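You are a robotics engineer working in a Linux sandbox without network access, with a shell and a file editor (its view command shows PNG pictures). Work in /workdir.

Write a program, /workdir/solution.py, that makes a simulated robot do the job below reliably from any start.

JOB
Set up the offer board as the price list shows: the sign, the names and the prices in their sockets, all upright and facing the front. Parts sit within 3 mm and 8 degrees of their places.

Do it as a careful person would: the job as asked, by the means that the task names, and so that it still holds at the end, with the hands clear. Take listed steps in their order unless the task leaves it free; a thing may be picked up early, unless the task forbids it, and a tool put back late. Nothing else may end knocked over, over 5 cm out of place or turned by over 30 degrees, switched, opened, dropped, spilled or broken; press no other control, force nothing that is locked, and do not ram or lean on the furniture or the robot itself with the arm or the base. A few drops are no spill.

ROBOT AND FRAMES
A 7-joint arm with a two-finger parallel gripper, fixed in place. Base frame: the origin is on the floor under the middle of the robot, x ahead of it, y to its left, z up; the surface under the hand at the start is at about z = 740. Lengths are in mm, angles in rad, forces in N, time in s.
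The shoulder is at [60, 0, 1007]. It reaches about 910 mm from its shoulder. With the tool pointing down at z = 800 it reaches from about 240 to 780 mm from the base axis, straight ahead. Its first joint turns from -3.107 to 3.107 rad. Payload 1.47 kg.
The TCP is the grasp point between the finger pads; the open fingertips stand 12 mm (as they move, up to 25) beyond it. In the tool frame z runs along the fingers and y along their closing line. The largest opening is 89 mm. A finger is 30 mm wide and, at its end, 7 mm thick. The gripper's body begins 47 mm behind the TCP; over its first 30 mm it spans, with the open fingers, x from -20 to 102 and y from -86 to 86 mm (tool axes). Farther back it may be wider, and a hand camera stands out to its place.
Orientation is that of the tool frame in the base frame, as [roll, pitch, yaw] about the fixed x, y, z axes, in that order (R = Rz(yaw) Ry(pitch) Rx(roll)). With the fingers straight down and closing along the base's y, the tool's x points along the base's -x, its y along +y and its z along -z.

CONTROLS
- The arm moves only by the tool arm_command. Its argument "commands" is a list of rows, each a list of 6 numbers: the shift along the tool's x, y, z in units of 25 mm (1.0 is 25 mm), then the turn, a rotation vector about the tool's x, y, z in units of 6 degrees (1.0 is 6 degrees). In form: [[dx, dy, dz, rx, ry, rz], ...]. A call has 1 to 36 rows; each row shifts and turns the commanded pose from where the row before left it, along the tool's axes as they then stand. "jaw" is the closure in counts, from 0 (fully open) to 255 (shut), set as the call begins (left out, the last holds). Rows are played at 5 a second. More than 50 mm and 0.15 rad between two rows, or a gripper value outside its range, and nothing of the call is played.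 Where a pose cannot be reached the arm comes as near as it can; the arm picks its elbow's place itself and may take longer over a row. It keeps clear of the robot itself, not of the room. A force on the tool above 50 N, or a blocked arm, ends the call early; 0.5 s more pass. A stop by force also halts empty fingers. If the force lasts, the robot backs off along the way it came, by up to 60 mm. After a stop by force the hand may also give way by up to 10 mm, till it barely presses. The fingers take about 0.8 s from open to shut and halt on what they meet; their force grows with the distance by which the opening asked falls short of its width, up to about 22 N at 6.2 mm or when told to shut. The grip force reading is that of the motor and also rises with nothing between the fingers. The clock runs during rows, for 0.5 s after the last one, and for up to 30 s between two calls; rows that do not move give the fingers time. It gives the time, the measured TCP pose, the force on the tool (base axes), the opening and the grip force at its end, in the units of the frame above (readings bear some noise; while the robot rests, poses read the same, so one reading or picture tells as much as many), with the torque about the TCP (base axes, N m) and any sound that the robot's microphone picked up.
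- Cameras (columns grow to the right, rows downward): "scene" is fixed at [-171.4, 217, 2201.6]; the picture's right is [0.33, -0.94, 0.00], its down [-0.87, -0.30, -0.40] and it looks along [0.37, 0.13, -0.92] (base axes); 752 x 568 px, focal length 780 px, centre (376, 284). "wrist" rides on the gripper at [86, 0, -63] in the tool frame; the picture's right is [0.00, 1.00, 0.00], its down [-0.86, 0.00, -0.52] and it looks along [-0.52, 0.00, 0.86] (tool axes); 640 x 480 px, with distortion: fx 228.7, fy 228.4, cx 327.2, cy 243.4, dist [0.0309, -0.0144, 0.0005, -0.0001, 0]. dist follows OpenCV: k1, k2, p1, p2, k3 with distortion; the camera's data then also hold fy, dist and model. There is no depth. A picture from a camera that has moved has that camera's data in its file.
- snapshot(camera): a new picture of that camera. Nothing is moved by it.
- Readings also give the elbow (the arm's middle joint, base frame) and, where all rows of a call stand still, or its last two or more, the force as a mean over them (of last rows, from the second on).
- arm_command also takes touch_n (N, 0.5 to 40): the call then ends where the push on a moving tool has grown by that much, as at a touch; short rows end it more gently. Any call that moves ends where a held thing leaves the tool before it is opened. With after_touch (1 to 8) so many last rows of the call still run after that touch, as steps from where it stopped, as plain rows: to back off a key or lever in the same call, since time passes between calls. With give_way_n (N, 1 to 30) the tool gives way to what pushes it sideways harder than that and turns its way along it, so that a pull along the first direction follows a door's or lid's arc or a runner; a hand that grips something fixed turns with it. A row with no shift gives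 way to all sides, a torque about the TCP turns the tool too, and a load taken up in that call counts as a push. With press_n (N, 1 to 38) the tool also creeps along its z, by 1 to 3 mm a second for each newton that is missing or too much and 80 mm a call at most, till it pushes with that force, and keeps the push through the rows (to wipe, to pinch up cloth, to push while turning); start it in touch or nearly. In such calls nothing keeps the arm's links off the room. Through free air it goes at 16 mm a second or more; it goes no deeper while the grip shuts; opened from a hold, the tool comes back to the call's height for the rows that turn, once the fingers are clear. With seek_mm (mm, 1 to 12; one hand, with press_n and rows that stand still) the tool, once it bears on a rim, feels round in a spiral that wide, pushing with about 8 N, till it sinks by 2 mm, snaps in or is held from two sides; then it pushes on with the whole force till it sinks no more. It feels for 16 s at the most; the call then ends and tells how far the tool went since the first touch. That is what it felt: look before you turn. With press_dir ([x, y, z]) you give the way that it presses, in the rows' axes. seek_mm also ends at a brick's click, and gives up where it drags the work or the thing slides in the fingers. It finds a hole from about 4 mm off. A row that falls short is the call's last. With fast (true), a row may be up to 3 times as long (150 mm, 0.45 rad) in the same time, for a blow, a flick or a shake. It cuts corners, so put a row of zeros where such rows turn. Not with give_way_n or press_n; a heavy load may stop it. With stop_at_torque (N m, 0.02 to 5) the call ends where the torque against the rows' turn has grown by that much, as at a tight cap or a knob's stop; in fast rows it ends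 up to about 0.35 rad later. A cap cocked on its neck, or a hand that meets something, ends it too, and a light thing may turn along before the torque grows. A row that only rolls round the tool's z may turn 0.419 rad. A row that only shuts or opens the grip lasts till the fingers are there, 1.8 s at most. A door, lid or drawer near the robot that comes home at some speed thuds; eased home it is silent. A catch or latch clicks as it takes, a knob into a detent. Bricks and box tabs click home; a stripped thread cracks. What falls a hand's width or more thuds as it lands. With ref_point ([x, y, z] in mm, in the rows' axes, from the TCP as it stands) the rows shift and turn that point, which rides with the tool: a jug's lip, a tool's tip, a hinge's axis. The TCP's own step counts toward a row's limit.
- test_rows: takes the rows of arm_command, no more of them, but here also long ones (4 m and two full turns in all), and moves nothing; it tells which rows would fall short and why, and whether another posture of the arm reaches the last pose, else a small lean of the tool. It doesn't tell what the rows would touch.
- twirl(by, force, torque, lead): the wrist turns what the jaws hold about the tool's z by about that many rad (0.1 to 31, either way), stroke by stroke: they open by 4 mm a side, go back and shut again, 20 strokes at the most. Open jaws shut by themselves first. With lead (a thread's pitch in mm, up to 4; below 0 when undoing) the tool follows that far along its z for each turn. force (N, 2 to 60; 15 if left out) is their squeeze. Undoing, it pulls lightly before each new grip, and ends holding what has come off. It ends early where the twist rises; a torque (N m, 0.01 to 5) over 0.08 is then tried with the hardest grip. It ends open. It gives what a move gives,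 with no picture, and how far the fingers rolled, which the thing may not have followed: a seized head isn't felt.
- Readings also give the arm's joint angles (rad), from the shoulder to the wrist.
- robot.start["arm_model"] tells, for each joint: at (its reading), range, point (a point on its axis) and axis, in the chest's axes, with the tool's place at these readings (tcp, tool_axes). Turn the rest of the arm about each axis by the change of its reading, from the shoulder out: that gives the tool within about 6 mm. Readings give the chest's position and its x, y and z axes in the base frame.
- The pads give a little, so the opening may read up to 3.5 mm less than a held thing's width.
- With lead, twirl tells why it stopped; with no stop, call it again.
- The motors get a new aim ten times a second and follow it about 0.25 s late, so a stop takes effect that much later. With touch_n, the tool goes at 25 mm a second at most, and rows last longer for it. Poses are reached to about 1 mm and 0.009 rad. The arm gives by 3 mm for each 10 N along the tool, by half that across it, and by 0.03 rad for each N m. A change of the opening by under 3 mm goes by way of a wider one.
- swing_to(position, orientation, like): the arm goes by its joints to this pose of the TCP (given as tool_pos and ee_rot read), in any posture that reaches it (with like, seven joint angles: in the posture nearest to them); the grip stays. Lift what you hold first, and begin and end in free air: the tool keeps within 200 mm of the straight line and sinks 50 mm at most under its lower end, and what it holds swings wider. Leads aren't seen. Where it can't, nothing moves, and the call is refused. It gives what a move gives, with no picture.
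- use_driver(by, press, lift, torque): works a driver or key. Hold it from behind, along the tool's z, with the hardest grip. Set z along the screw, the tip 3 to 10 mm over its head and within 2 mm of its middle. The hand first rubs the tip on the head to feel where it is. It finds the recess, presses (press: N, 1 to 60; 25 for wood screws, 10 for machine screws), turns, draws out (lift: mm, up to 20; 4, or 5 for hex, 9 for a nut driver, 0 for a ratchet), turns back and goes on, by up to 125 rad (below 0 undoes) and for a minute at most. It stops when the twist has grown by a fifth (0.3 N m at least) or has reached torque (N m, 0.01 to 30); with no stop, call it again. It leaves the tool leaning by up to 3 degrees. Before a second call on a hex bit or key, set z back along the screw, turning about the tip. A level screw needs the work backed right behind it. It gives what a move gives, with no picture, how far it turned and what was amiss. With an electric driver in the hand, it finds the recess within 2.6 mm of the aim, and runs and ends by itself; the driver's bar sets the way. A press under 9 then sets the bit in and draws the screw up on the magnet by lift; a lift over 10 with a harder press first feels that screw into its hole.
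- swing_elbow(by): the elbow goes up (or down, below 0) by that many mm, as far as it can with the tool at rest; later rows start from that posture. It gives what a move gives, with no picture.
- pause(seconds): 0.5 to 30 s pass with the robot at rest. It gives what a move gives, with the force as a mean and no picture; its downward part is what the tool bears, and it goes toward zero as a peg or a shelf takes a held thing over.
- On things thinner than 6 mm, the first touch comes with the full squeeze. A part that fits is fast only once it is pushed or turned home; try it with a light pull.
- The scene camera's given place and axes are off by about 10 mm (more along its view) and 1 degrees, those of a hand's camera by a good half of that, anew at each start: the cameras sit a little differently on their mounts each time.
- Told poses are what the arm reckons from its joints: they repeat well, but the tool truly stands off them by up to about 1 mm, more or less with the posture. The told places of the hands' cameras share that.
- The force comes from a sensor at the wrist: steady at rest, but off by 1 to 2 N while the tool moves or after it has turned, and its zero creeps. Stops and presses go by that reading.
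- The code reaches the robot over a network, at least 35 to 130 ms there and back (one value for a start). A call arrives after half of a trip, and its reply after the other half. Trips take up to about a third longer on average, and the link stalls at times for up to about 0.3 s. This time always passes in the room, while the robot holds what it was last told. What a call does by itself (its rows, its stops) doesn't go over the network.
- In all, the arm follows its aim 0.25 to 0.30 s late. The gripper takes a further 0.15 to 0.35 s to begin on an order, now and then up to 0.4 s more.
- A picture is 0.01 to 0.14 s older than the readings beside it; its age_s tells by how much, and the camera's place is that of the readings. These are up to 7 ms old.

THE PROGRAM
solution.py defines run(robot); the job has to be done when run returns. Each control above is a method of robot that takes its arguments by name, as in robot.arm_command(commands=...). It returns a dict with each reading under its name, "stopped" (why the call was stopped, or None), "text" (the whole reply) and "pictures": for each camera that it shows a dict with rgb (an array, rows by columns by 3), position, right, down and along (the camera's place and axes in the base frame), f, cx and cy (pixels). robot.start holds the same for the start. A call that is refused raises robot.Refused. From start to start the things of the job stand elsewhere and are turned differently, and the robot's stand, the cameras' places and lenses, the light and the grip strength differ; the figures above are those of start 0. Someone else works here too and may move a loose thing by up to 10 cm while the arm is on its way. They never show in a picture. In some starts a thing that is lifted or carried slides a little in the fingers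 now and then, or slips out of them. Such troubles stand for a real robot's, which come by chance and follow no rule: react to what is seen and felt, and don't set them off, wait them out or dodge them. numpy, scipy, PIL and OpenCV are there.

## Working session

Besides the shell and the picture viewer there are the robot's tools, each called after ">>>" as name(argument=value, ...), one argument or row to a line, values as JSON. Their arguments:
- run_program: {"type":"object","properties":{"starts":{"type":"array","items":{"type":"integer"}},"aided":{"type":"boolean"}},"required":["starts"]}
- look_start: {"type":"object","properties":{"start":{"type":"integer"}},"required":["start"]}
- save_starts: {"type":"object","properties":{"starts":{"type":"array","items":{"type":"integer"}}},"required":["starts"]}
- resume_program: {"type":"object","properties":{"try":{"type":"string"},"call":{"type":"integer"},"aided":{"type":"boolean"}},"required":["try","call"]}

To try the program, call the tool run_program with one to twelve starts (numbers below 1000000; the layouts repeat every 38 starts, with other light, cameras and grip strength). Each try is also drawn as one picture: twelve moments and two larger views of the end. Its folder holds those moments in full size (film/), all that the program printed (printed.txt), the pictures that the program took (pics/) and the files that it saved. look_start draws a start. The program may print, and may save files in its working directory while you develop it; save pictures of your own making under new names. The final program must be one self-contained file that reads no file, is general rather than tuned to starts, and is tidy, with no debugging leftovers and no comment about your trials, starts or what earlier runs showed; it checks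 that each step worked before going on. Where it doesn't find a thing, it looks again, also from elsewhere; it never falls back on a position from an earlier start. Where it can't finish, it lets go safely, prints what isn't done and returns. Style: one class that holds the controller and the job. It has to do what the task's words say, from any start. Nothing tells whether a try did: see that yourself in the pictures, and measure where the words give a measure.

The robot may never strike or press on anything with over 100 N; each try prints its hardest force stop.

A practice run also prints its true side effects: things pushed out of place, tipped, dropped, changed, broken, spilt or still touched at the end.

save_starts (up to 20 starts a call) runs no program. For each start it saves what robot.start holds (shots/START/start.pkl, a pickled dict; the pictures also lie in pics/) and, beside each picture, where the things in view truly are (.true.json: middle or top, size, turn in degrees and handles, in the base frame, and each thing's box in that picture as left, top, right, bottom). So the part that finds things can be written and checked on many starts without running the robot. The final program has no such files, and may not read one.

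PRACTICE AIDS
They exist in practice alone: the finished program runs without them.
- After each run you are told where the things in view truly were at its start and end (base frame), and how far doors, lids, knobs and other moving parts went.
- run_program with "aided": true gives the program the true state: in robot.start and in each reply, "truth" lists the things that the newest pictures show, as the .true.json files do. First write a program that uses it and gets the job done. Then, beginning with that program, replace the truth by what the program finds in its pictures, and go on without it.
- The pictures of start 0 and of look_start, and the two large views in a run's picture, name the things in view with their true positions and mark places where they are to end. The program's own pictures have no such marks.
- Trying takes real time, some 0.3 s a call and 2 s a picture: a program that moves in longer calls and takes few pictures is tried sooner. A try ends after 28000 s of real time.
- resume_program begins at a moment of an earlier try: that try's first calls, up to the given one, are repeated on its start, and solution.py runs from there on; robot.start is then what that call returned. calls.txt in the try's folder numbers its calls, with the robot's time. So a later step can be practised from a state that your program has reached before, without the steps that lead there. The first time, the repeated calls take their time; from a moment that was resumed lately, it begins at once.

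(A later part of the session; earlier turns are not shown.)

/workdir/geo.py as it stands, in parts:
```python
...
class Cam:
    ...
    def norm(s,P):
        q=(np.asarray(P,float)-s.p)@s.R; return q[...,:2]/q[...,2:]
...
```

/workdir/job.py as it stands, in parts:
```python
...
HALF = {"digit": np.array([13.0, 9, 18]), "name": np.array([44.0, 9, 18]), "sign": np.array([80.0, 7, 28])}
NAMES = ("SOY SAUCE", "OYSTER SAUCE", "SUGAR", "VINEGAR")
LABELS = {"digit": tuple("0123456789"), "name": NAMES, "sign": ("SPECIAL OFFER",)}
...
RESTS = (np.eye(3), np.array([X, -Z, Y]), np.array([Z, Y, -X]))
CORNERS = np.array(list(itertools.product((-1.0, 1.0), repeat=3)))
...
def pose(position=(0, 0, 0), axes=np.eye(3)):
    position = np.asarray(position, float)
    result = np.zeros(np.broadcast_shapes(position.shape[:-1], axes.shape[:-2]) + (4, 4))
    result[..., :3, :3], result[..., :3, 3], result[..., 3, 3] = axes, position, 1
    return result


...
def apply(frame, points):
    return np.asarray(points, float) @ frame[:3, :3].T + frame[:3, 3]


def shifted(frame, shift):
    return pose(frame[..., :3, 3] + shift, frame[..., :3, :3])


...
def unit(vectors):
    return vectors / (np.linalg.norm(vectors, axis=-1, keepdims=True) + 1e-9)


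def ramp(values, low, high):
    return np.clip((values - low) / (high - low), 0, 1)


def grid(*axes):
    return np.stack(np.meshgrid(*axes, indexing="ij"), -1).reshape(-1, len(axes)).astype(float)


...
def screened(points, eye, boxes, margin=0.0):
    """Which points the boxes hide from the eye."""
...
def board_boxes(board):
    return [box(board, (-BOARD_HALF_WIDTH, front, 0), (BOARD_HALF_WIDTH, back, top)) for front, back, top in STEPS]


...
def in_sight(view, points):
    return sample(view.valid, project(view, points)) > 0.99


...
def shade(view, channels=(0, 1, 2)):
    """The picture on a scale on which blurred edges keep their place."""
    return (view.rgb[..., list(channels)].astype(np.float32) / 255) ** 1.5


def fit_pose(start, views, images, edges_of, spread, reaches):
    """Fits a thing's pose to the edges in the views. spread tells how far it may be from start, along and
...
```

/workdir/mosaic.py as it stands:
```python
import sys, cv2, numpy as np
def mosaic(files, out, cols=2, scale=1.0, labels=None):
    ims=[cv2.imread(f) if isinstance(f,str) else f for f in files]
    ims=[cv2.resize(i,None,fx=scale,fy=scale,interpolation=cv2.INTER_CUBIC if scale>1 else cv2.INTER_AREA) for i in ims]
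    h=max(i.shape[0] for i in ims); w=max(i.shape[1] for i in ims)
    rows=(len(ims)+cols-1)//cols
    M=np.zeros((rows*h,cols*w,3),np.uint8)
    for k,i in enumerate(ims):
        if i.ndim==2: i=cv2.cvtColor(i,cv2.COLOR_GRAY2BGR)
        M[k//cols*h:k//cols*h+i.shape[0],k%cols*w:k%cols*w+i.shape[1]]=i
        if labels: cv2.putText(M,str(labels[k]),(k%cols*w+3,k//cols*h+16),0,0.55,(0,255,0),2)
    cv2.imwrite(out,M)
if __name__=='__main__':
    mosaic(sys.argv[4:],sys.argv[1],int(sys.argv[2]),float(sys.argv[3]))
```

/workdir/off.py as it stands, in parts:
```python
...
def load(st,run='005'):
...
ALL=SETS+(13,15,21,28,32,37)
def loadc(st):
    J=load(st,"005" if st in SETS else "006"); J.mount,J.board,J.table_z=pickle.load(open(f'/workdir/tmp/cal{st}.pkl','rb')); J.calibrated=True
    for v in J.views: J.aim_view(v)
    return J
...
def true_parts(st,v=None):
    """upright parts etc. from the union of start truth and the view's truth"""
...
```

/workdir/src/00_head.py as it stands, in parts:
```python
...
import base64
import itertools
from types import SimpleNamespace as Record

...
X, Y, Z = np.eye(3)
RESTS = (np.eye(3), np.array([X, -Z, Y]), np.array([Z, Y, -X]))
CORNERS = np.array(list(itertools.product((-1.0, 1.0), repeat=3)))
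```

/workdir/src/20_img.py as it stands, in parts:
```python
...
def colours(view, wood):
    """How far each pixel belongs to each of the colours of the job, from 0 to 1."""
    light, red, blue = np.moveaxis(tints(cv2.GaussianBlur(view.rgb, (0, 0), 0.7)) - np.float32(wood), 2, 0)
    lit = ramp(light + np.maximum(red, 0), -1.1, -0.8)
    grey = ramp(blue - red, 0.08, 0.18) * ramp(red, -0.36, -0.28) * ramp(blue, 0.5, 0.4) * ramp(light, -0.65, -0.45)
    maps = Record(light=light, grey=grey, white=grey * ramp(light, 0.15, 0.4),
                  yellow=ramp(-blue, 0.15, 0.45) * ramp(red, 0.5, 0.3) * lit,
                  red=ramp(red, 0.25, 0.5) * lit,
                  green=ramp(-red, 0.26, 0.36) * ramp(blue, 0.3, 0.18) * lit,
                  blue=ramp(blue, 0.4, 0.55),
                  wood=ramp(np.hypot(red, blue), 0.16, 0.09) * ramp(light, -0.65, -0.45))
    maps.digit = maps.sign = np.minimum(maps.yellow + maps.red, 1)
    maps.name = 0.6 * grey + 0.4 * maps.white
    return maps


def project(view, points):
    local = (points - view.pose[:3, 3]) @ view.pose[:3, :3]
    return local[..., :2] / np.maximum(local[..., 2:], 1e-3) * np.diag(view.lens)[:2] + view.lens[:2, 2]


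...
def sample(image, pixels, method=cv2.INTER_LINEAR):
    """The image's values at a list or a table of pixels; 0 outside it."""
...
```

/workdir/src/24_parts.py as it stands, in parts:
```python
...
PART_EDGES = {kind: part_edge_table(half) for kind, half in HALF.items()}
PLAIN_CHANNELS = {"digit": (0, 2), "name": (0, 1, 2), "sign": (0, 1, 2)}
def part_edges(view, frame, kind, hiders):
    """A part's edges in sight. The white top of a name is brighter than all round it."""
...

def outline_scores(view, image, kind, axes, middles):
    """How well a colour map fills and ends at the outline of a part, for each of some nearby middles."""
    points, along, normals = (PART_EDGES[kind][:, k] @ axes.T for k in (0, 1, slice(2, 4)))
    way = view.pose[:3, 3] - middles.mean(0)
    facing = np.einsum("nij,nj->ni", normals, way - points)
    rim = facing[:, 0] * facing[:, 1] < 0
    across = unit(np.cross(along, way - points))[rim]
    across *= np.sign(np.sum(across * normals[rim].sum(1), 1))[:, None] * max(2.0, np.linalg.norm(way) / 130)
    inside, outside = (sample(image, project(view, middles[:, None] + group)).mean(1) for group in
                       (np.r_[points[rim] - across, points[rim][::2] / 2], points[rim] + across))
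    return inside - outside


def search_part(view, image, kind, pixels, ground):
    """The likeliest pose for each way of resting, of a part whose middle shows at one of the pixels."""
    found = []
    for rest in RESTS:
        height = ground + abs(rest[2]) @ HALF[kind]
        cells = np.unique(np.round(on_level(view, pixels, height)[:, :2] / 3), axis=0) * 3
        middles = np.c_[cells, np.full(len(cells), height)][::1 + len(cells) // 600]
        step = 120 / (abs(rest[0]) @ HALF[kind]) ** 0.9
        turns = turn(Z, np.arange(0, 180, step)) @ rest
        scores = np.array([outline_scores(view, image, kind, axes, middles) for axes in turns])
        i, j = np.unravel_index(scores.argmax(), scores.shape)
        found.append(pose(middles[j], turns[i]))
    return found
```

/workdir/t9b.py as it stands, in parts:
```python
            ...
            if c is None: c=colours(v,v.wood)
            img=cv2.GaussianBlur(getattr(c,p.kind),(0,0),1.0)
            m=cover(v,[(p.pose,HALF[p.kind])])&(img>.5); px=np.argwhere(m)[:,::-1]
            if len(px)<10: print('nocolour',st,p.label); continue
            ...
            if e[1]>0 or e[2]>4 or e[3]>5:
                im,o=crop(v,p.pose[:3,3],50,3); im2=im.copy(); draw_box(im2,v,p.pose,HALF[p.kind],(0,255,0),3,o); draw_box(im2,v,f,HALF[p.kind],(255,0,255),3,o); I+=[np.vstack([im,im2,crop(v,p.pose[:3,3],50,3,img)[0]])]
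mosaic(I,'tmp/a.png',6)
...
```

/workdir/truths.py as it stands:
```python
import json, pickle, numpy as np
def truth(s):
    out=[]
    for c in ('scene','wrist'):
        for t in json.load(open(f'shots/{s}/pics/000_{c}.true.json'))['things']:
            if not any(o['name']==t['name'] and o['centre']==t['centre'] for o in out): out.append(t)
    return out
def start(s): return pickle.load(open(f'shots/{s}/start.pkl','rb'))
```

View /workdir/tmp/a.png

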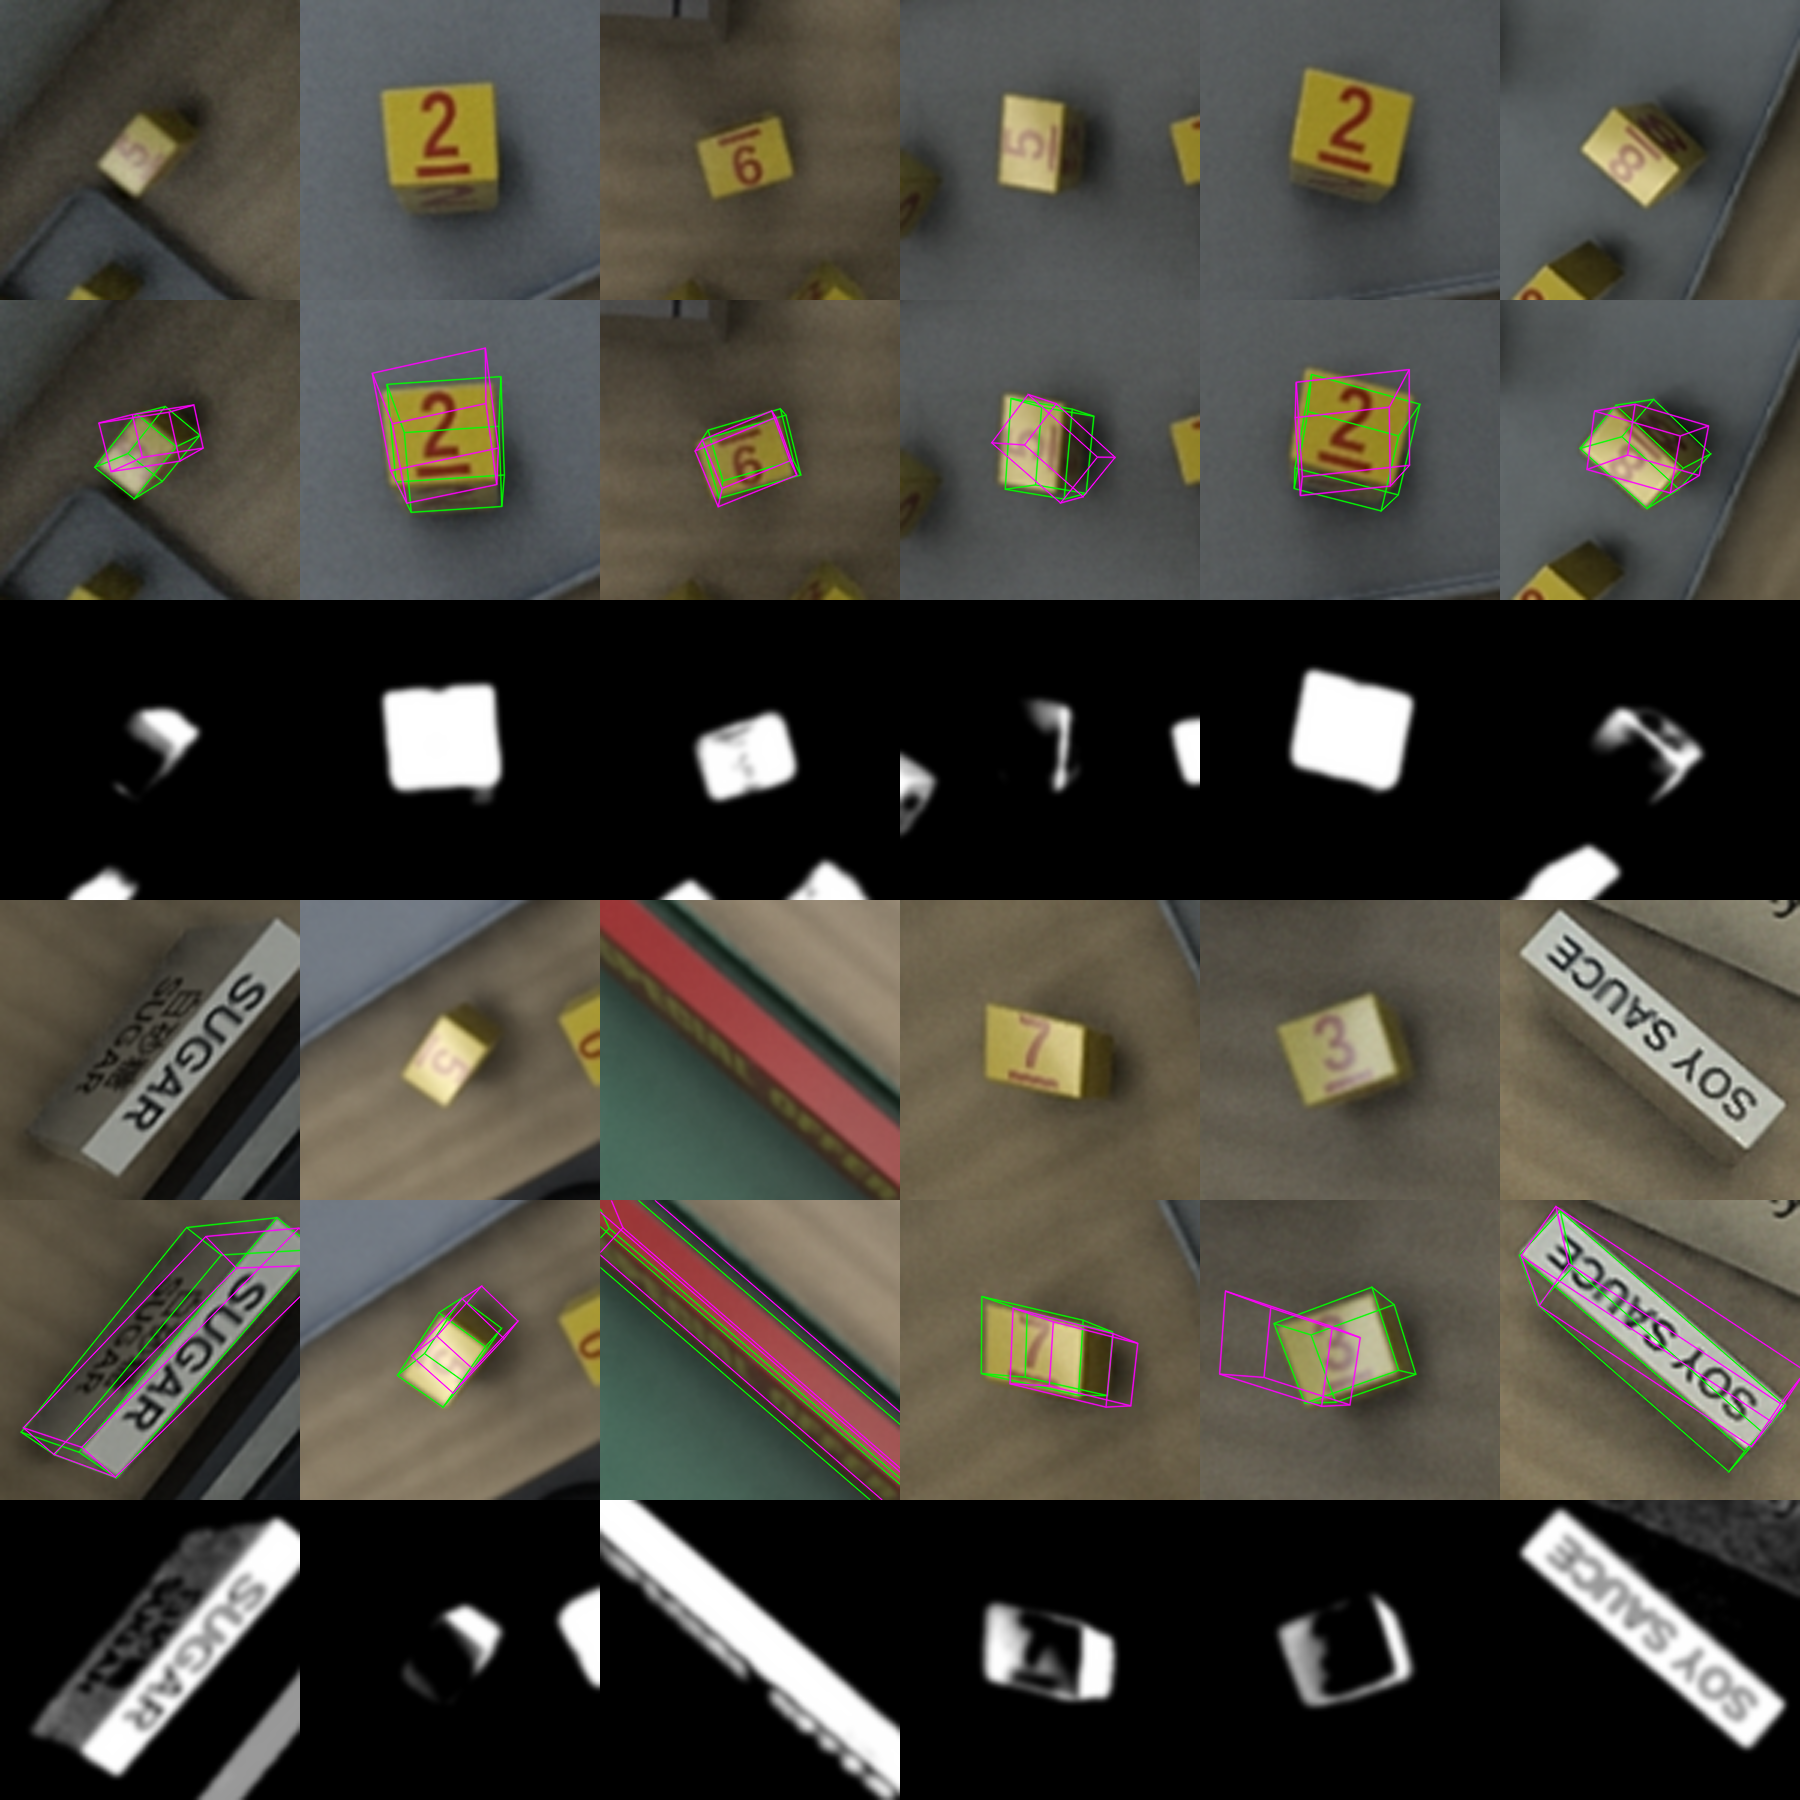

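```bash
cd /workdir && python - <<'E'
s=open('/workdir/src/20_img.py').read()
s=s.replace('''    maps.digit = maps.sign = np.minimum(maps.yellow + maps.red, 1)
    maps.name = 0.6 * grey + 0.4 * maps.white
''','''    maps.glare = ramp(light + red, 0.35, 0.55) * ramp(blue - red, 0.1, 0.02)
    maps.digit = maps.sign = np.minimum(maps.yellow + maps.red + maps.glare, 1)
    maps.name, maps.bright = 0.4 * grey + 0.6 * maps.white, light + red
''')
s=s.replace("red=ramp(red, 0.25, 0.5) * lit,","red=ramp(red, 0.2, 0.45) * lit,").replace("yellow=ramp(-blue, 0.15, 0.45)","yellow=ramp(-blue, 0.12, 0.4)")
open('/workdir/src/20_img.py','w').write(s)
s=open('/workdir/src/24_parts.py').read()
a=s.index('def outline_scores'); b=s.index('def search_part')
s=s[:a]+'''def outline_scores(view, image, kind, axes, middles):
    """How well a part fits the image at each of some nearby middles: its colour (first channel) should
    end at its outline, and its top should be brighter (second channel) than all round it."""
    points, along, normals = (PART_EDGES[kind][:, k] @ axes.T for k in (0, 1, slice(2, 4)))
    way = view.pose[:3, 3] - middles.mean(0)
    facing = np.einsum("nij,nj->ni", normals, way - points)
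    rim, top = facing[:, 0] * facing[:, 1] < 0, normals[..., 2].max(1) > 0.8
    across = unit(np.cross(along, way - points)) * max(2.0, np.linalg.norm(way) / 130)
    outward = np.where(top[:, None], normals.sum(1) * (1, 1, 0), normals.sum(1))
    across *= np.sign(np.sum(across * outward, 1))[:, None]
    inside, outside = (sample(image, project(view, middles[:, None] + (points + side * across)[rim | top])) for side in (-1, 1))
    rim, top = rim[rim | top], top[rim | top]
    colour = (inside[:, rim, 0].mean(1) + inside[:, top, 0].mean(1)) / 2 - outside[:, rim, 0].mean(1)
    return 0.6 * colour + np.clip(inside - outside, -0.4, 0.4)[:, top, 1].mean(1)


'''+s[b:]
open('/workdir/src/24_parts.py','w').write(s)
for f in ('t9.py','t9b.py'):
    s=open(f).read()
    s=s.replace("img=cv2.GaussianBlur(getattr(c,p.kind),(0,0),1.0)","img=cv2.GaussianBlur(np.dstack([getattr(c,p.kind),c.bright]),(0,0),1.0)").replace("(img>.5)","(img[...,0]>.3)").replace("3,img)[0]","3,img[...,0])[0]")
    open(f,'w').write(s)
E
python t9.py
```

```text
digit 349 wrong rest 0
[[  0.09   0.01   0.64   0.72  -1.01 213.14   0.07]
 [  0.29   0.04   0.8    0.8   -0.84 228.23   0.08]
 [  1.08   0.58   0.92   0.88  -0.65 265.34   0.1 ]
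 [  2.49   2.28   1.     0.95  -0.29 318.65   0.11]
 [  2.85   5.98   1.     0.99  -0.16 328.75   0.12]]
[[ 19.     0.     2.34   5.98   0.64   0.85  -0.45 233.2    0.08]]
name 80 wrong rest 0
[[  0.08   0.     0.58   0.71  -1.13 220.76   0.14]
 [  0.2    0.     0.75   0.77  -1.11 226.34   0.17]
 [  1.09   0.18   0.92   0.84  -0.89 268.82   0.21]
 [  2.54   0.57   1.     0.92  -0.63 314.79   0.32]
 [  2.65   0.74   1.     0.95  -0.29 329.65   0.34]]
[]
sign 17 wrong rest 0
[[  0.24   0.03   0.71   0.7   -1.36 205.61   0.33]
 [  0.4    0.03   0.75   0.74  -1.3  224.98   0.34]
 [  1.15   0.16   0.96   0.82  -1.13 260.61   0.48]
 [  2.45   0.47   1.     0.86  -0.91 308.15   0.56]
 [  2.77   0.58   1.     0.88  -0.9  318.08   0.57]]
[]
```

```bash
cd /workdir && cat >> src/24_parts.py <<'E'


def printed_faces(frame, kind):
    """A part's top and front as (pose, half width, half height), with z pointing out of the face."""
    x, y, z = HALF[kind]
    return (frame @ pose(z * Z), x, y), (frame @ pose(-y * Y, RESTS[1]), x, z)


def face_points(face, half_width, half_height, spacing=1.0):
    """A table of points on a face, laid out as it is read."""
    columns, rows = (np.arange(spacing / 2 - half, half, spacing) for half in (half_width, half_height))
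    return apply(face, np.stack(np.meshgrid(columns, -rows, [0.0]), -1)[:, :, 0])


def ink(view, points, kind):
    """How much print there is at a table of points on one face."""
    red, green, _ = np.moveaxis(sample(view.rgb, project(view, points), cv2.INTER_CUBIC) + 4, 2, 0)
    if kind == "name":
        return 1 - green / np.percentile(green, 80)
    return green / red if kind == "sign" else 1 - green / red


def fineness(view, face):
    """Pixels per mm across the strokes that run down and across a face, or below 0 if it is turned away."""
    middle, right, up = project(view, apply(face, [(0, 0, 0), X, Y]))
    right, up = right - middle, up - middle
    return (right[1] * up[0] - right[0] * up[1]) / (np.linalg.norm([up, right], axis=1) + 1e-9)
E
cat > t10.py <<'E'
from off import *
import collections
D=collections.defaultdict(list)
for st in ALL:
    J=loadc(st)
    for v in J.views:
        if v.tag not in('mid','board'): continue
        P=true_parts(st,v)
        for p in P:
            d=np.linalg.norm(p.pose[:3,3]-v.pose[:3,3])
            if p.tilt or d>400: continue
            hid=board_boxes(J.board)+[(q.pose,HALF[q.kind]) for q in P if q is not p]
            pts=apply(p.pose,CORNERS*HALF[p.kind])
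            if not in_sight(v,pts).all() or screened(pts+3*Z,v.pose[:3,3],hid).any(): continue
            f,s,n=fit_pose(shifted(p.pose,(J.table_z-740)*Z),[v],[shade(v,PLAIN_CHANNELS[p.kind])],lambda vv,fr:part_edges(vv,fr,p.kind,hid),(3,3,1,.003,.003,.03),(3,2,2,1.5))
            if s<.8: continue
            for k,(F,w,h) in enumerate(printed_faces(f,p.kind)):
                fn=fineness(v,F)
                if fn.min()>.3: D[p.label,k].append((fn,ink(v,face_points(F,w,h,.5),p.kind)))
pickle.dump(dict(D),open('tmp/faces0.pkl','wb'))
E
python t10.py; cat > t11.py <<'E'
from off import *
D=pickle.load(open('tmp/faces0.pkl','rb')); ims=[]
for k in sorted(D):
    L=sorted(D[k],key=lambda t:-t[0].min()); print(k,len(L),L[0][0],end='; ')
    L=L[:max(3,len(L)//3)]
    a=np.mean([x for _,x in L],0); lo=np.percentile(a,30); a=(a-lo)/(np.percentile(a,99)-lo+1e-3)
    ims.append((a.clip(0,1)*255).astype(np.uint8))
mosaic(ims[:20],'tmp/a1.png',10,3); mosaic(ims[20:],'tmp/a2.png',4,1.3); mosaic(['tmp/a1.png','tmp/a2.png'],'tmp/a.png',1)
E
python t11.py
```

```text
('0', 0) 80 [1.54 1.57]; ('0', 1) 15 [0.86 0.96]; ('1', 0) 37 [1.49 1.59]; ('1', 1) 15 [1.22 0.86]; ('2', 0) 43 [1.42 1.77]; ('2', 1) 2 [0.48 0.51]; ('3', 0) 48 [1.27 1.38]; ('3', 1) 11 [1.29 0.99]; ('4', 0) 9 [1.09 1.18]; ('4', 1) 4 [0.99 1.07]; ('5', 0) 82 [1.45 1.52]; ('5', 1) 23 [1.27 0.98]; ('6', 0) 58 [1.58 1.32]; ('6', 1) 13 [0.96 0.88]; ('7', 0) 50 [1.39 1.58]; ('7', 1) 15 [0.78 0.75]; ('8', 0) 42 [1.28 1.64]; ('8', 1) 8 [0.97 0.71]; ('9', 0) 41 [1.64 1.35]; ('9', 1) 12 [0.87 0.85]; ('OYSTER SAUCE', 0) 33 [1.15 1.15]; ('OYSTER SAUCE', 1) 7 [0.79 0.82]; ('SOY SAUCE', 0) 33 [1.3  1.59]; ('SOY SAUCE', 1) 2 [0.69 0.9 ]; ('SPECIAL OFFER', 0) 17 [1.41 1.53]; ('SPECIAL OFFER', 1) 3 [0.72 0.58]; ('SUGAR', 0) 22 [1.43 1.45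]; ('SUGAR', 1) 3 [0.78 0.67]; ('VINEGAR', 0) 15 [1.45 1.3 ]; 
```

View /workdir/tmp/a.png

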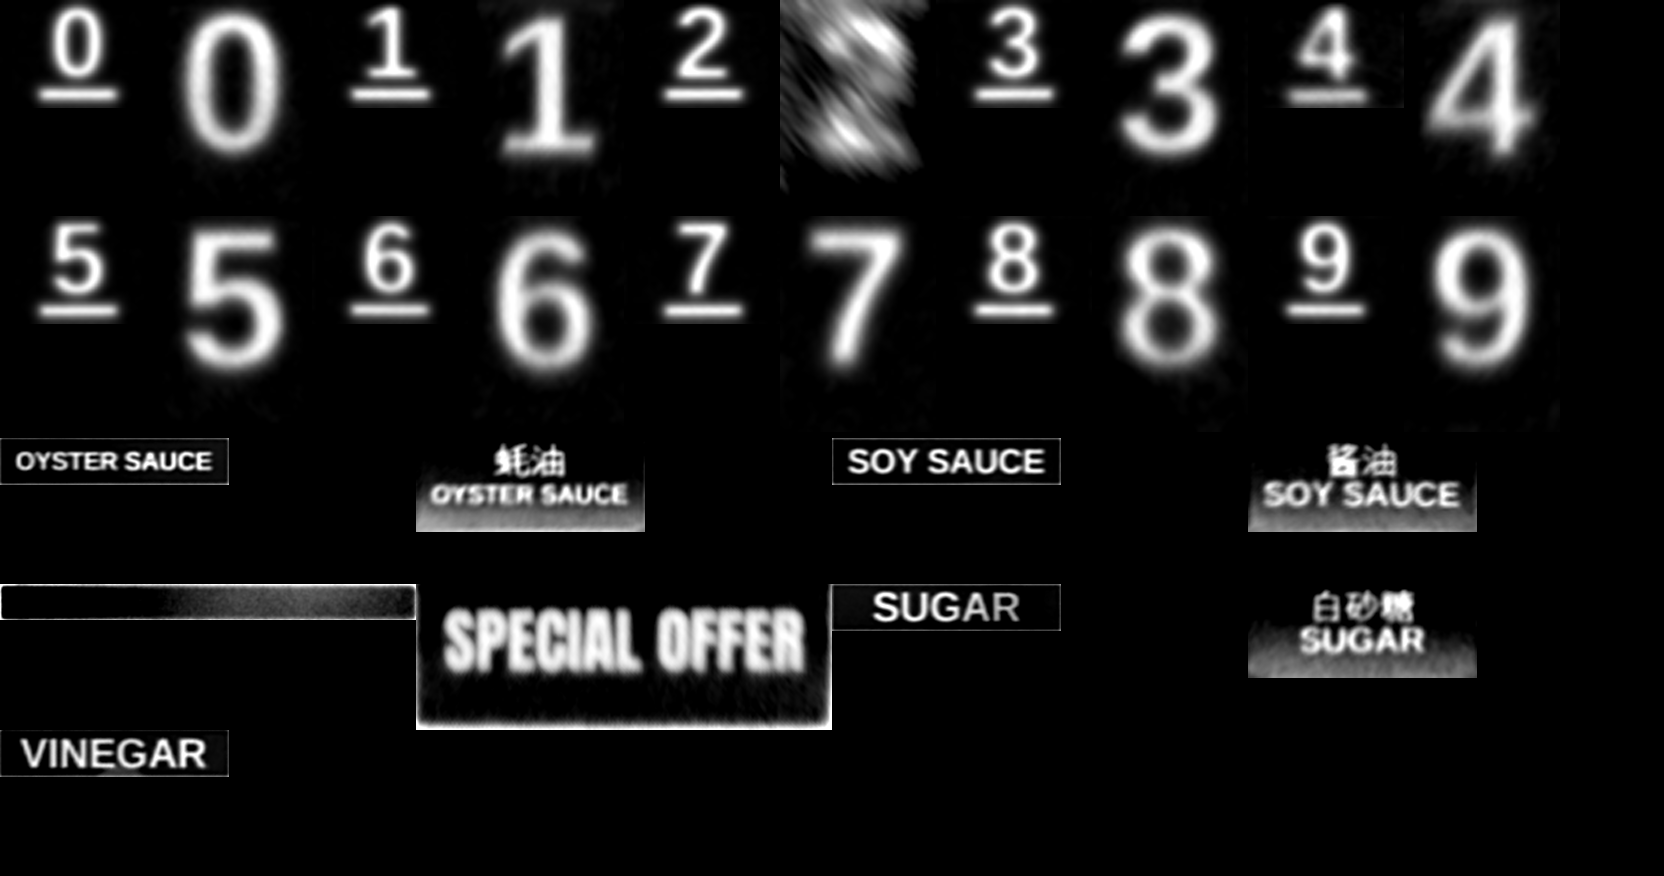

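```bash
cd /workdir && cat > mkglyph.py <<'E'
from off import *
import textwrap
D=pickle.load(open('tmp/faces0.pkl','rb')); out=[]; ims=[]
def avg(k):
    L=sorted(D[k],key=lambda t:-t[0].min()); L=L[:max(3,len(L)//2)]
    a=np.mean([x for _,x in L],0)
    if k[0] in NAMES and k[1]: a=a-np.percentile(a,15,axis=1)[:,None]
    a[:2]=a[-2:]=a[:,:4]=a[:,-4:]=np.percentile(a,30)
    lo=np.percentile(a,30); a=(a-lo)/(np.percentile(a,99)-lo+1e-3)
    a=cv2.resize(a,None,fx=8,fy=8,interpolation=cv2.INTER_CUBIC)
    a=a/np.maximum(cv2.GaussianBlur(cv2.dilate(a,np.ones((60,60))),(0,0),20),.6)
    return a
def bbox(a,r0,r1):
    m=a>.5; m[:int(r0*16)]=0; m[int(r1*16):]=0
    y,x=np.nonzero(m); H,W=a.shape
    return a[y.min():y.max()+1,x.min():x.max()+1],np.array([(x.min()+x.max()+1-W)/32,-(y.min()+y.max()+1-H)/32,(np.ptp(x)+1)/16,(np.ptp(y)+1)/16])
for kind in LABELS:
    for l in LABELS[kind]:
        if kind=='digit':
            t,bt=bbox(avg((l,0)),0,14); f,bf=bbox(avg((l,1)),0,30); print(l,bt,bf,bbox(avg((l,0)),14.3,18)[1]); H=24
            W=round(H*t.shape[1]/t.shape[0]) if l=='2' else round(H*f.shape[1]/f.shape[0])
            g=cv2.resize(t,(W,H),interpolation=cv2.INTER_AREA); g2=cv2.resize(f,(W,H),interpolation=cv2.INTER_AREA)
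            g=g if l=='2' else g2 if l=='4' else (g+g2)/2
        else:
            t,bt=bbox(avg((l,int(kind=='sign'))),2,15.5 if kind=='name' else 40); H=16 if kind=='sign' else 14
            print(l,bt,(bbox(avg((l,1)),16,29)[1],bbox(avg((l,1)),1.5,15.3)[1]) if kind=='name' and (l,1) in D else '')
            g=cv2.resize(t,(round(H*t.shape[1]/t.shape[0]),H),interpolation=cv2.INTER_AREA)
        g=g>.5; ims.append(g.astype(np.uint8)*255)
        b=base64.b85encode(np.packbits(g)).decode()
        first=118-len(l)-22; parts=[b[:first]]+[b[i:i+104] for i in range(first,len(b),104)]
        out.append(f'    "{l}": ({g.shape[0]}, {g.shape[1]}, '+'\n        '.join(f'"{p}"' for p in parts)+'),')
open('src/02_glyphs.py','w').write('\n# The lettering as bitmaps: rows, columns and the packed bits.\nGLYPHS = {\n'+'\n'.join(out)+'\n}\n')
mosaic([np.hstack(ims[:10])]+ims[10:],'tmp/a.png',1,5)
E
python mkglyph.py; cat src/02_glyphs.py
```

```text
0 [-0.03  1.88  8.31 11.88] [-0.19  4.09 15.75 23.81] [ 0.03 -6.72 13.06  2.19]
1 [ 0.34  1.91  7.81 11.69] [ 0.5   3.69 15.38 23.12] [ 0.16 -6.72 13.06  2.06]
2 [ 0.03  1.84  8.06 11.94] [-1.22  3.66 19.19 26.56] [ 0.25 -6.72 13.    2.06]
3 [-0.03  1.81  8.19 12.12] [-0.06  3.72 15.62 23.56] [ 0.   -6.59 13.    2.44]
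4 [-0.12  1.75  9.   11.88] [-0.03  3.69 17.56 23.12] [ 0.22 -6.75 13.06  2.38]
5 [ 0.12  1.78  8.12 12.06] [ 0.16  4.   15.56 23.75] [ 0.09 -6.75 13.06  2.12]
6 [-0.06  1.88  8.25 12.  ] [-0.31  3.84 15.62 23.94] [ 0.   -6.62 13.12  2.25]
7 [ 0.06  1.91  8.   11.81] [-0.34  4.62 14.94 23.12] [ 0.16 -6.69 13.06  2.25]
8 [-0.03  1.88  8.44 11.88] [-0.12  4.22 15.88 23.94] [ 0.03 -6.62 13.06  2.25]
9 [-0.19  1.91  8.12 11.81] [-0.09  4.34 15.56 23.44] [-0.09 -6.66 12.94  2.19]
SOY SAUCE [-0.06  0.03 75.12  9.44] (array([-0.38, -3.47, 74.62, 10.31]), array([-0.03,  9.38, 26.31, 13.  ]))
OYSTER SAUCE [-0.16  0.09 75.19  7.31] (array([-0.88, -3.38, 74.88,  8.12]), array([-0.12,  9.38, 26.75, 12.88]))
SUGAR [ 0.    0.19 55.62 11.38] (array([-0.09, -3.44, 47.44, 10.62]), array([ 0.38,  9.47, 38.75, 12.69]))
VINEGAR [-0.53 -0.03 70.81 11.56] 
SPECIAL OFFER [  0.03   5.97 138.56  25.56] 

# The lettering as bitmaps: rows, columns and the packed bits.
GLYPHS = {
    "0": (24, 16, "2jCy@Km0%ZetvvDcpms4_#gNm_#gNm_#gNm_#gNm_#SvZd_I5tKl~r~5AXxP"),
    "1": (24, 16, "1Hcc!Kj44h|KR7~1K<PT1K<PT1K<PT1K<PT1K<PT1K<PT1K<bXfBygf|Nnpf"),
    "2": (24, 16, "2jCz0Km33G{6Ba<03QG!06zde0Db`c0r&&(2jCCD9{@f8egJ*||Nj5~|Nnpf"),
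    "3": (24, 16, "2jCz0Km33Gd_H(S03HB706qZx1NZ~@1N;I006qX803UE4_#ga!fBrxGANU90"),
    "4": (24, 18, "03HAzfCu0M_yPU^e}F&WANU8J1IK~k;COgE9uE(PgW>V~|NsC0|Ns5}`~V&R2Y>;<0B`"),
    "5": (24, 16, "Km33GfBt{`cmVhS_yG6-|KR`l|NQ^{cs>9h03QG!03To<_&@x9fBb*^KkyI0"),
    "6": (24, 16, "1Mm;{AN)W5K0bULcmQ|+_+bC||NQ^{{(k%)_#gNm_#b#5d>=l3KmH&55BLM%"),
    "7": (24, 16, "fBgUd|NsC00RI3!06qYG0C)iS0q_Cv1K<PT2fzow2fz=24}cGV4}cE<4*(7T"),
    "8": (24, 16, "58xm8Km33Gd_H(Scpi8@d_F(?Km0%ZKm2??cpms4_#gNm_#b>efBrxGANU90"),
    "9": (24, 16, "2jCz0Km33Ed_MRd_#XHl_#gNm_&<JsfB!%KAO8R!03HAyI6i!QfBZlAAMgjj"),
    "SOY SAUCE": (14, 111, "AAo!e4gmZCfM9Tb2mJqo{v135{s)2J;r}21|BwDWa1Z<sgTcrDKlgw<9y#C~5I+Zlo(ymg0B{^XfH(ku4+ppa;1"
        "7V{IDP<r0PY?S@B!ct;lOZw0DpswJRjf#{|EPg;P3!Hhd6LQzz6;T{{g_@00)ow;D3M)00I67fxrL{Kk?w_02~8@-VOtR3?BLO!_N;m2"
        "mc@Z4*);?;N$-f{(tBEAMg$UKl6dZ{15p5<M0oF2ml{~00Zz3!2f^"),
    "OYSTER SAUCE": (14, 144, "55NHj;r<Ws{s13<0000Vf&M@9!=L~E|NsAhKj3&c7=OqAfB)y7|NlSd|G<CX_&hxS@BVoG|DO<iJOksv{J{7"
        ";J@M~=@O=Ls06ZK6!@&Fi{5(J42Y~QAejmU*9s}dRe*yeFKi~&|@H~7E@H{{B|A0Ti{5(J42mbIpJOlVVKjZ&^ALIT!Ki~)a@HjjGd^{"
        "cl|9}Jc|2#k72Y~Q+JODgA90Tuw0ssFzJ>U-j`1m{=d^|h@$AEGF&%S*5|A2q+JRkTxKmWtP|NjTS`2YX^Kj0W2_&6W`fxv&~10V2z$N"
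        "vw200Y1P1K<DvAAkS{z#oJD"),
    "SUGAR": (14, 68, "AA<pb_yK@_hx~9jf51Es{_*Dnj~)Zy@csaBIpAP^4hQfD1DpT{;NW+_a5=yL=MD!yhXb4d4lwcH{%|?N@aGTw0p|mpA"
        "0PPtzz=Xaz;XYM9N=Svjt3k#;LjdB@bL42&JKUU{s;az9N=;I55OOT0K@|"),
    "VINEGAR": (14, 86, ";4=&iKj3}<a3AA=&Ui8ZhyDZL|LzAl;KzVGcn^ce+&JgM901^8ehvq4<DZOh2LJ)wI2_{+elfrt00wa2^Ncy%$Nq2"
        "tIK%&raOXQ8@x$=rkNg?KocwSH2gCk7@O}<)@xUAhANb+H_&LYN05}|Q^MixH=MNtc`SXF!4-W&J9Dniujt4kA0000W|H1eW06-u"),
    "SPECIAL OFFER": (16, 87, "IC%K;9xwxso_zTE`TO@ia37!l|NHy@|Ni{oKmY&#|NsC0{rkXw|NsC0|NcM!|A7DV&!7Jv{(t}f0sr^UKi@"
        "z9_y7I_|NsC0zkmPZ|NIC4|Ns9#|NsC0_z(a8|NsB<=l}okAO3m!|NqC2|Nr1W`0?le{}12)|KNY|<M03eAOHXV;Q!;t|L^=C|NsBt|H"
        "qI2-?%@1{{O-Ak01Y>AUrV0PXNOJA94"),
}
```

View /workdir/tmp/a.png

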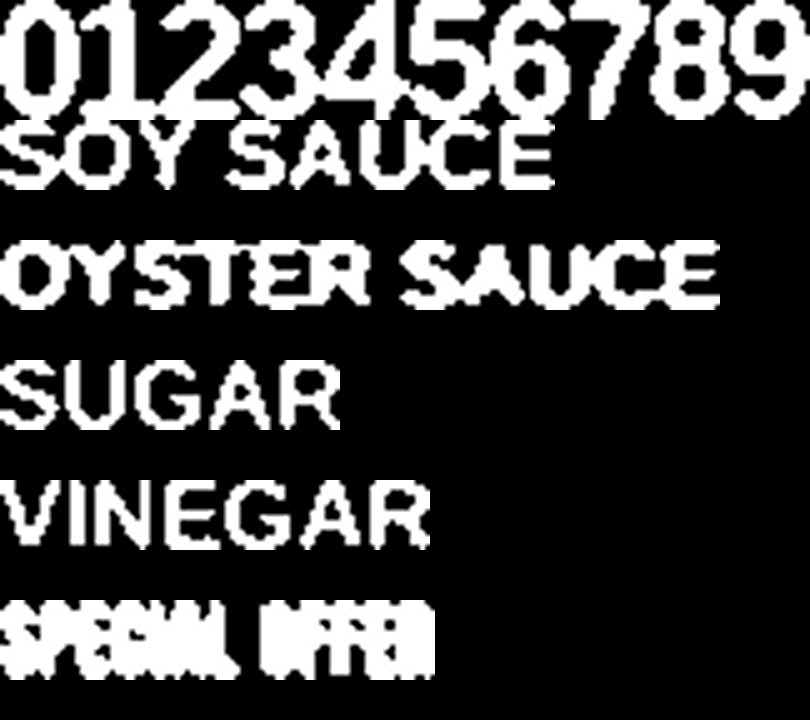

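```bash
cd /workdir && sed -i "s/g=g>.5; ims/g=g>(.8 if kind=='sign' else .62 if l=='OYSTER SAUCE' else .53); ims/" mkglyph.py && python mkglyph.py >/dev/null && python - <<'E'
s=open('/workdir/src/00_head.py').read()
s=s.replace("import itertools\n","import functools\nimport itertools\n")
s=s.replace('''RESTS = (np.eye(3), np.array([X, -Z, Y]), np.array([Z, Y, -X]))
''','''RESTS = (np.eye(3), np.array([X, -Z, Y]), np.array([Z, Y, -X]))
FLIPS = tuple(np.diag(signs) for signs in ((1.0, 1, 1, 1), (1.0, -1, -1, 1), (-1.0, 1, -1, 1), (-1.0, -1, 1, 1)))

# Where the lettering stands on a face or a field of the list: its greatest width and height and how far above
# the middle, then the same and the strength of a bar (the underline, or the Chinese name).
LAYOUTS = {("digit", "top"): (20, 11.8, 1.9, (13, 2, -6.7, 1.0)), ("digit", "front"): (22, 23.5, 4, None),
           ("name", "top"): (75.1, 11.45, 0, None), ("name", "front"): (74.8, 9.75, -3.45, (27, 12.5, 9.4, 0.6)),
           ("sign", "front"): (138.5, 25.5, 6, None),
           ("digit", "list"): (40, 40.5, 0, None), ("name", "list"): (143.5, 24, 0, None)}
''')
open('/workdir/src/00_head.py','w').write(s)
s=open('/workdir/src/24_parts.py').read()
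a=s.index('def printed_faces')
s=s[:a]+'''def face_points(face, half_width, half_height, spacing=0.5):
    """A table of points on a face, laid out as it is read."""
    columns, rows = (np.arange(spacing / 2 - half, half, spacing) for half in (half_width, half_height))
    return apply(face, np.stack(np.meshgrid(columns, -rows, [0.0]), -1)[:, :, 0])


@functools.lru_cache(None)
def artwork(label, layout, half_width, half_height):
    """The print of a face at two cells to the mm."""
    rows, columns, packed = GLYPHS[label]
    bits = np.unpackbits(np.frombuffer(base64.b85decode(packed), np.uint8))[:rows * columns].reshape(rows, columns)
    width, height, rise, bar = layout
    x, y, _ = np.moveaxis(face_points(np.eye(4), half_width, half_height), 2, 0)
    scale = max(columns / width, rows / height)
    art = sample(bits, np.dstack([x * scale + (columns - 1) / 2, (rise - y) * scale + (rows - 1) / 2]))
    if bar:
        art[(abs(x) < bar[0] / 2) & (abs(y - bar[2]) < bar[1] / 2)] = bar[3]
    return art


def ink(view, points, kind):
    """How much print there is at a table of points on one face."""
    red, green, _ = np.moveaxis(sample(view.rgb, project(view, points), cv2.INTER_CUBIC) + 4, 2, 0)
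    if kind == "name":
        return 1 - green / np.percentile(green, 85, axis=1)[:, None]
    return green / red if kind == "sign" else 1 - green / red


def fineness(view, face):
    """Pixels per mm of a face's width and of its height, or below 0 if it is turned away."""
    middle, right, up = project(view, apply(face, [(0, 0, 0), X, Y]))
    right, up = right - middle, up - middle
    return (right[1] * up[0] - right[0] * up[1]) / (np.linalg.norm([up, right], axis=1) + 1e-9)


def read_face(view, face, half_width, half_height, kind, place, hiders=()):
    """For each label of the kind, the evidence that the face bears it rather than nothing."""
    layout, votes = LAYOUTS.get((kind, place)), np.zeros(len(LABELS[kind]))
    fine, corners = fineness(view, face), apply(face, grid((-0.8, 0, 0.8), (-0.8, 0, 0.8), [1]) * (half_width, half_height, 2))
    if layout is None or not in_sight(view, corners).all() or screened(corners, view.pose[:3, 3], hiders).any():
        return votes
    weight = ramp(fine[1] * layout[1], 4, 11) * ramp(fine[0], 0.15, 0.35)
    if weight == 0:
        return votes
    border = 4 if kind != "digit" or place == "list" else 2
    seen = ink(view, face_points(face, half_width, half_height)[border:-border, border:-border], kind)
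    seen = cv2.GaussianBlur(np.float32(seen), (0, 0), 0.8)
    for index, label in enumerate(LABELS[kind]):
        blur = np.hypot(1.5 / fine, 0.8)
        art = cv2.GaussianBlur(artwork(label, layout, half_width, half_height), (0, 0), sigmaX=blur[0], sigmaY=blur[1])
        shared = cv2.matchTemplate(art, seen, cv2.TM_CCOEFF).max() / seen.size
        spread = art[border:-border, border:-border].var()
        gain = np.clip(shared / spread, 0.2, 1.2)
        misfit = max(seen.var() - 2 * gain * shared + gain ** 2 * spread, 0)
        votes[index] = weight * np.log((seen.var() + 4e-4) / (misfit + 4e-4))
    return votes


def read_part(view, frame, kind, hiders):
    """The evidence for each label (columns) and for each way that the part may be flipped (rows)."""
    x, y, z = HALF[kind]
    return np.array([read_face(view, frame @ flip @ pose(z * Z), x, y, kind, "top", hiders) +
                     read_face(view, frame @ flip @ pose(-y * Y, RESTS[1]), x, z, kind, "front", hiders) for flip in FLIPS])
'''
open('/workdir/src/24_parts.py','w').write(s)
E
cat > t10b.py <<'E'
from off import *
import collections
E=collections.defaultdict(list)
for st in ALL:
    J=loadc(st)
    for v in J.views:
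        P=true_parts(st,v)
        for p in P:
            d=np.linalg.norm(p.pose[:3,3]-v.pose[:3,3])
            if p.tilt or d>600: continue
            hid=board_boxes(J.board)+[(q.pose,HALF[q.kind]) for q in P if q is not p]
            pts=apply(p.pose,CORNERS*HALF[p.kind])
            if not in_sight(v,pts).all() or screened(pts+3*Z,v.pose[:3,3],hid).any(): continue
            f,s,n=fit_pose(shifted(p.pose,(J.table_z-740)*Z),[v],[shade(v,PLAIN_CHANNELS[p.kind])],lambda vv,fr:part_edges(vv,fr,p.kind,hid),(3,3,1,.003,.003,.03),(3,2,2,1.5))
            if s<.7: continue
            t=time.time(); V=read_part(v,f,p.kind,hid); k=LABELS[p.kind].index(p.label); r=V[0,k]; V[0,k]=-9
            E[p.kind].append((st,k,d,r,r-V.max(),*np.unravel_index(V.argmax(),V.shape),time.time()-t))
for k,e in E.items():
    e=np.array(e); print(k,len(e),e[:,-1].mean())
    for lo,hi in ((0,260),(260,320),(320,400),(400,600)):
        m=(e[:,2]>lo)&(e[:,2]<hi)
        if m.any(): print('  ',lo,m.sum(),np.percentile(e[m,3],[0,5,50,100]),np.percentile(e[m,4],[0,5,25,50,100]))
    print(e[e[:,4]<-.04])
E
python t10b.py
```

```text
digit 857 0.01402527532054496
   0 155 [-0.64  1.77  2.6   5.34] [-0.64  0.29  0.64  0.86  3.37]
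   260 186 [0.53 1.76 2.58 5.76] [0.03 0.31 0.61 0.83 3.52]
   320 167 [0.   1.12 2.44 6.51] [-0.02  0.12  0.38  0.67  3.6 ]
   400 349 [0.   0.27 0.73 5.2 ] [-0.04 -0.01  0.02  0.07  2.35]
[[ 21.     5.   256.22  -0.64  -0.64   1.     0.     0.01]]
sign 53 0.00516375055852926
   0 7 [0.   0.   0.   0.02] [0.   0.   0.   0.   0.02]
   260 9 [0.   0.   0.2  1.79] [0.   0.   0.   0.19 1.77]
   320 3 [0.   0.   0.   2.11] [0.   0.   0.   0.   2.08]
   400 34 [0.   0.   0.   1.35] [0.   0.   0.   0.   1.34]
[]
name 216 0.01084914141231113
   0 31 [0.54 0.63 1.67 2.62] [0.37 0.45 0.79 1.34 2.34]
   260 46 [0.   0.   1.78 3.23] [0.   0.   1.   1.4  2.58]
   320 37 [0.43 0.71 1.64 3.17] [0.23 0.47 0.97 1.24 2.64]
   400 102 [0.07 0.13 0.45 1.93] [0.02 0.05 0.17 0.31 1.27]
[]
```

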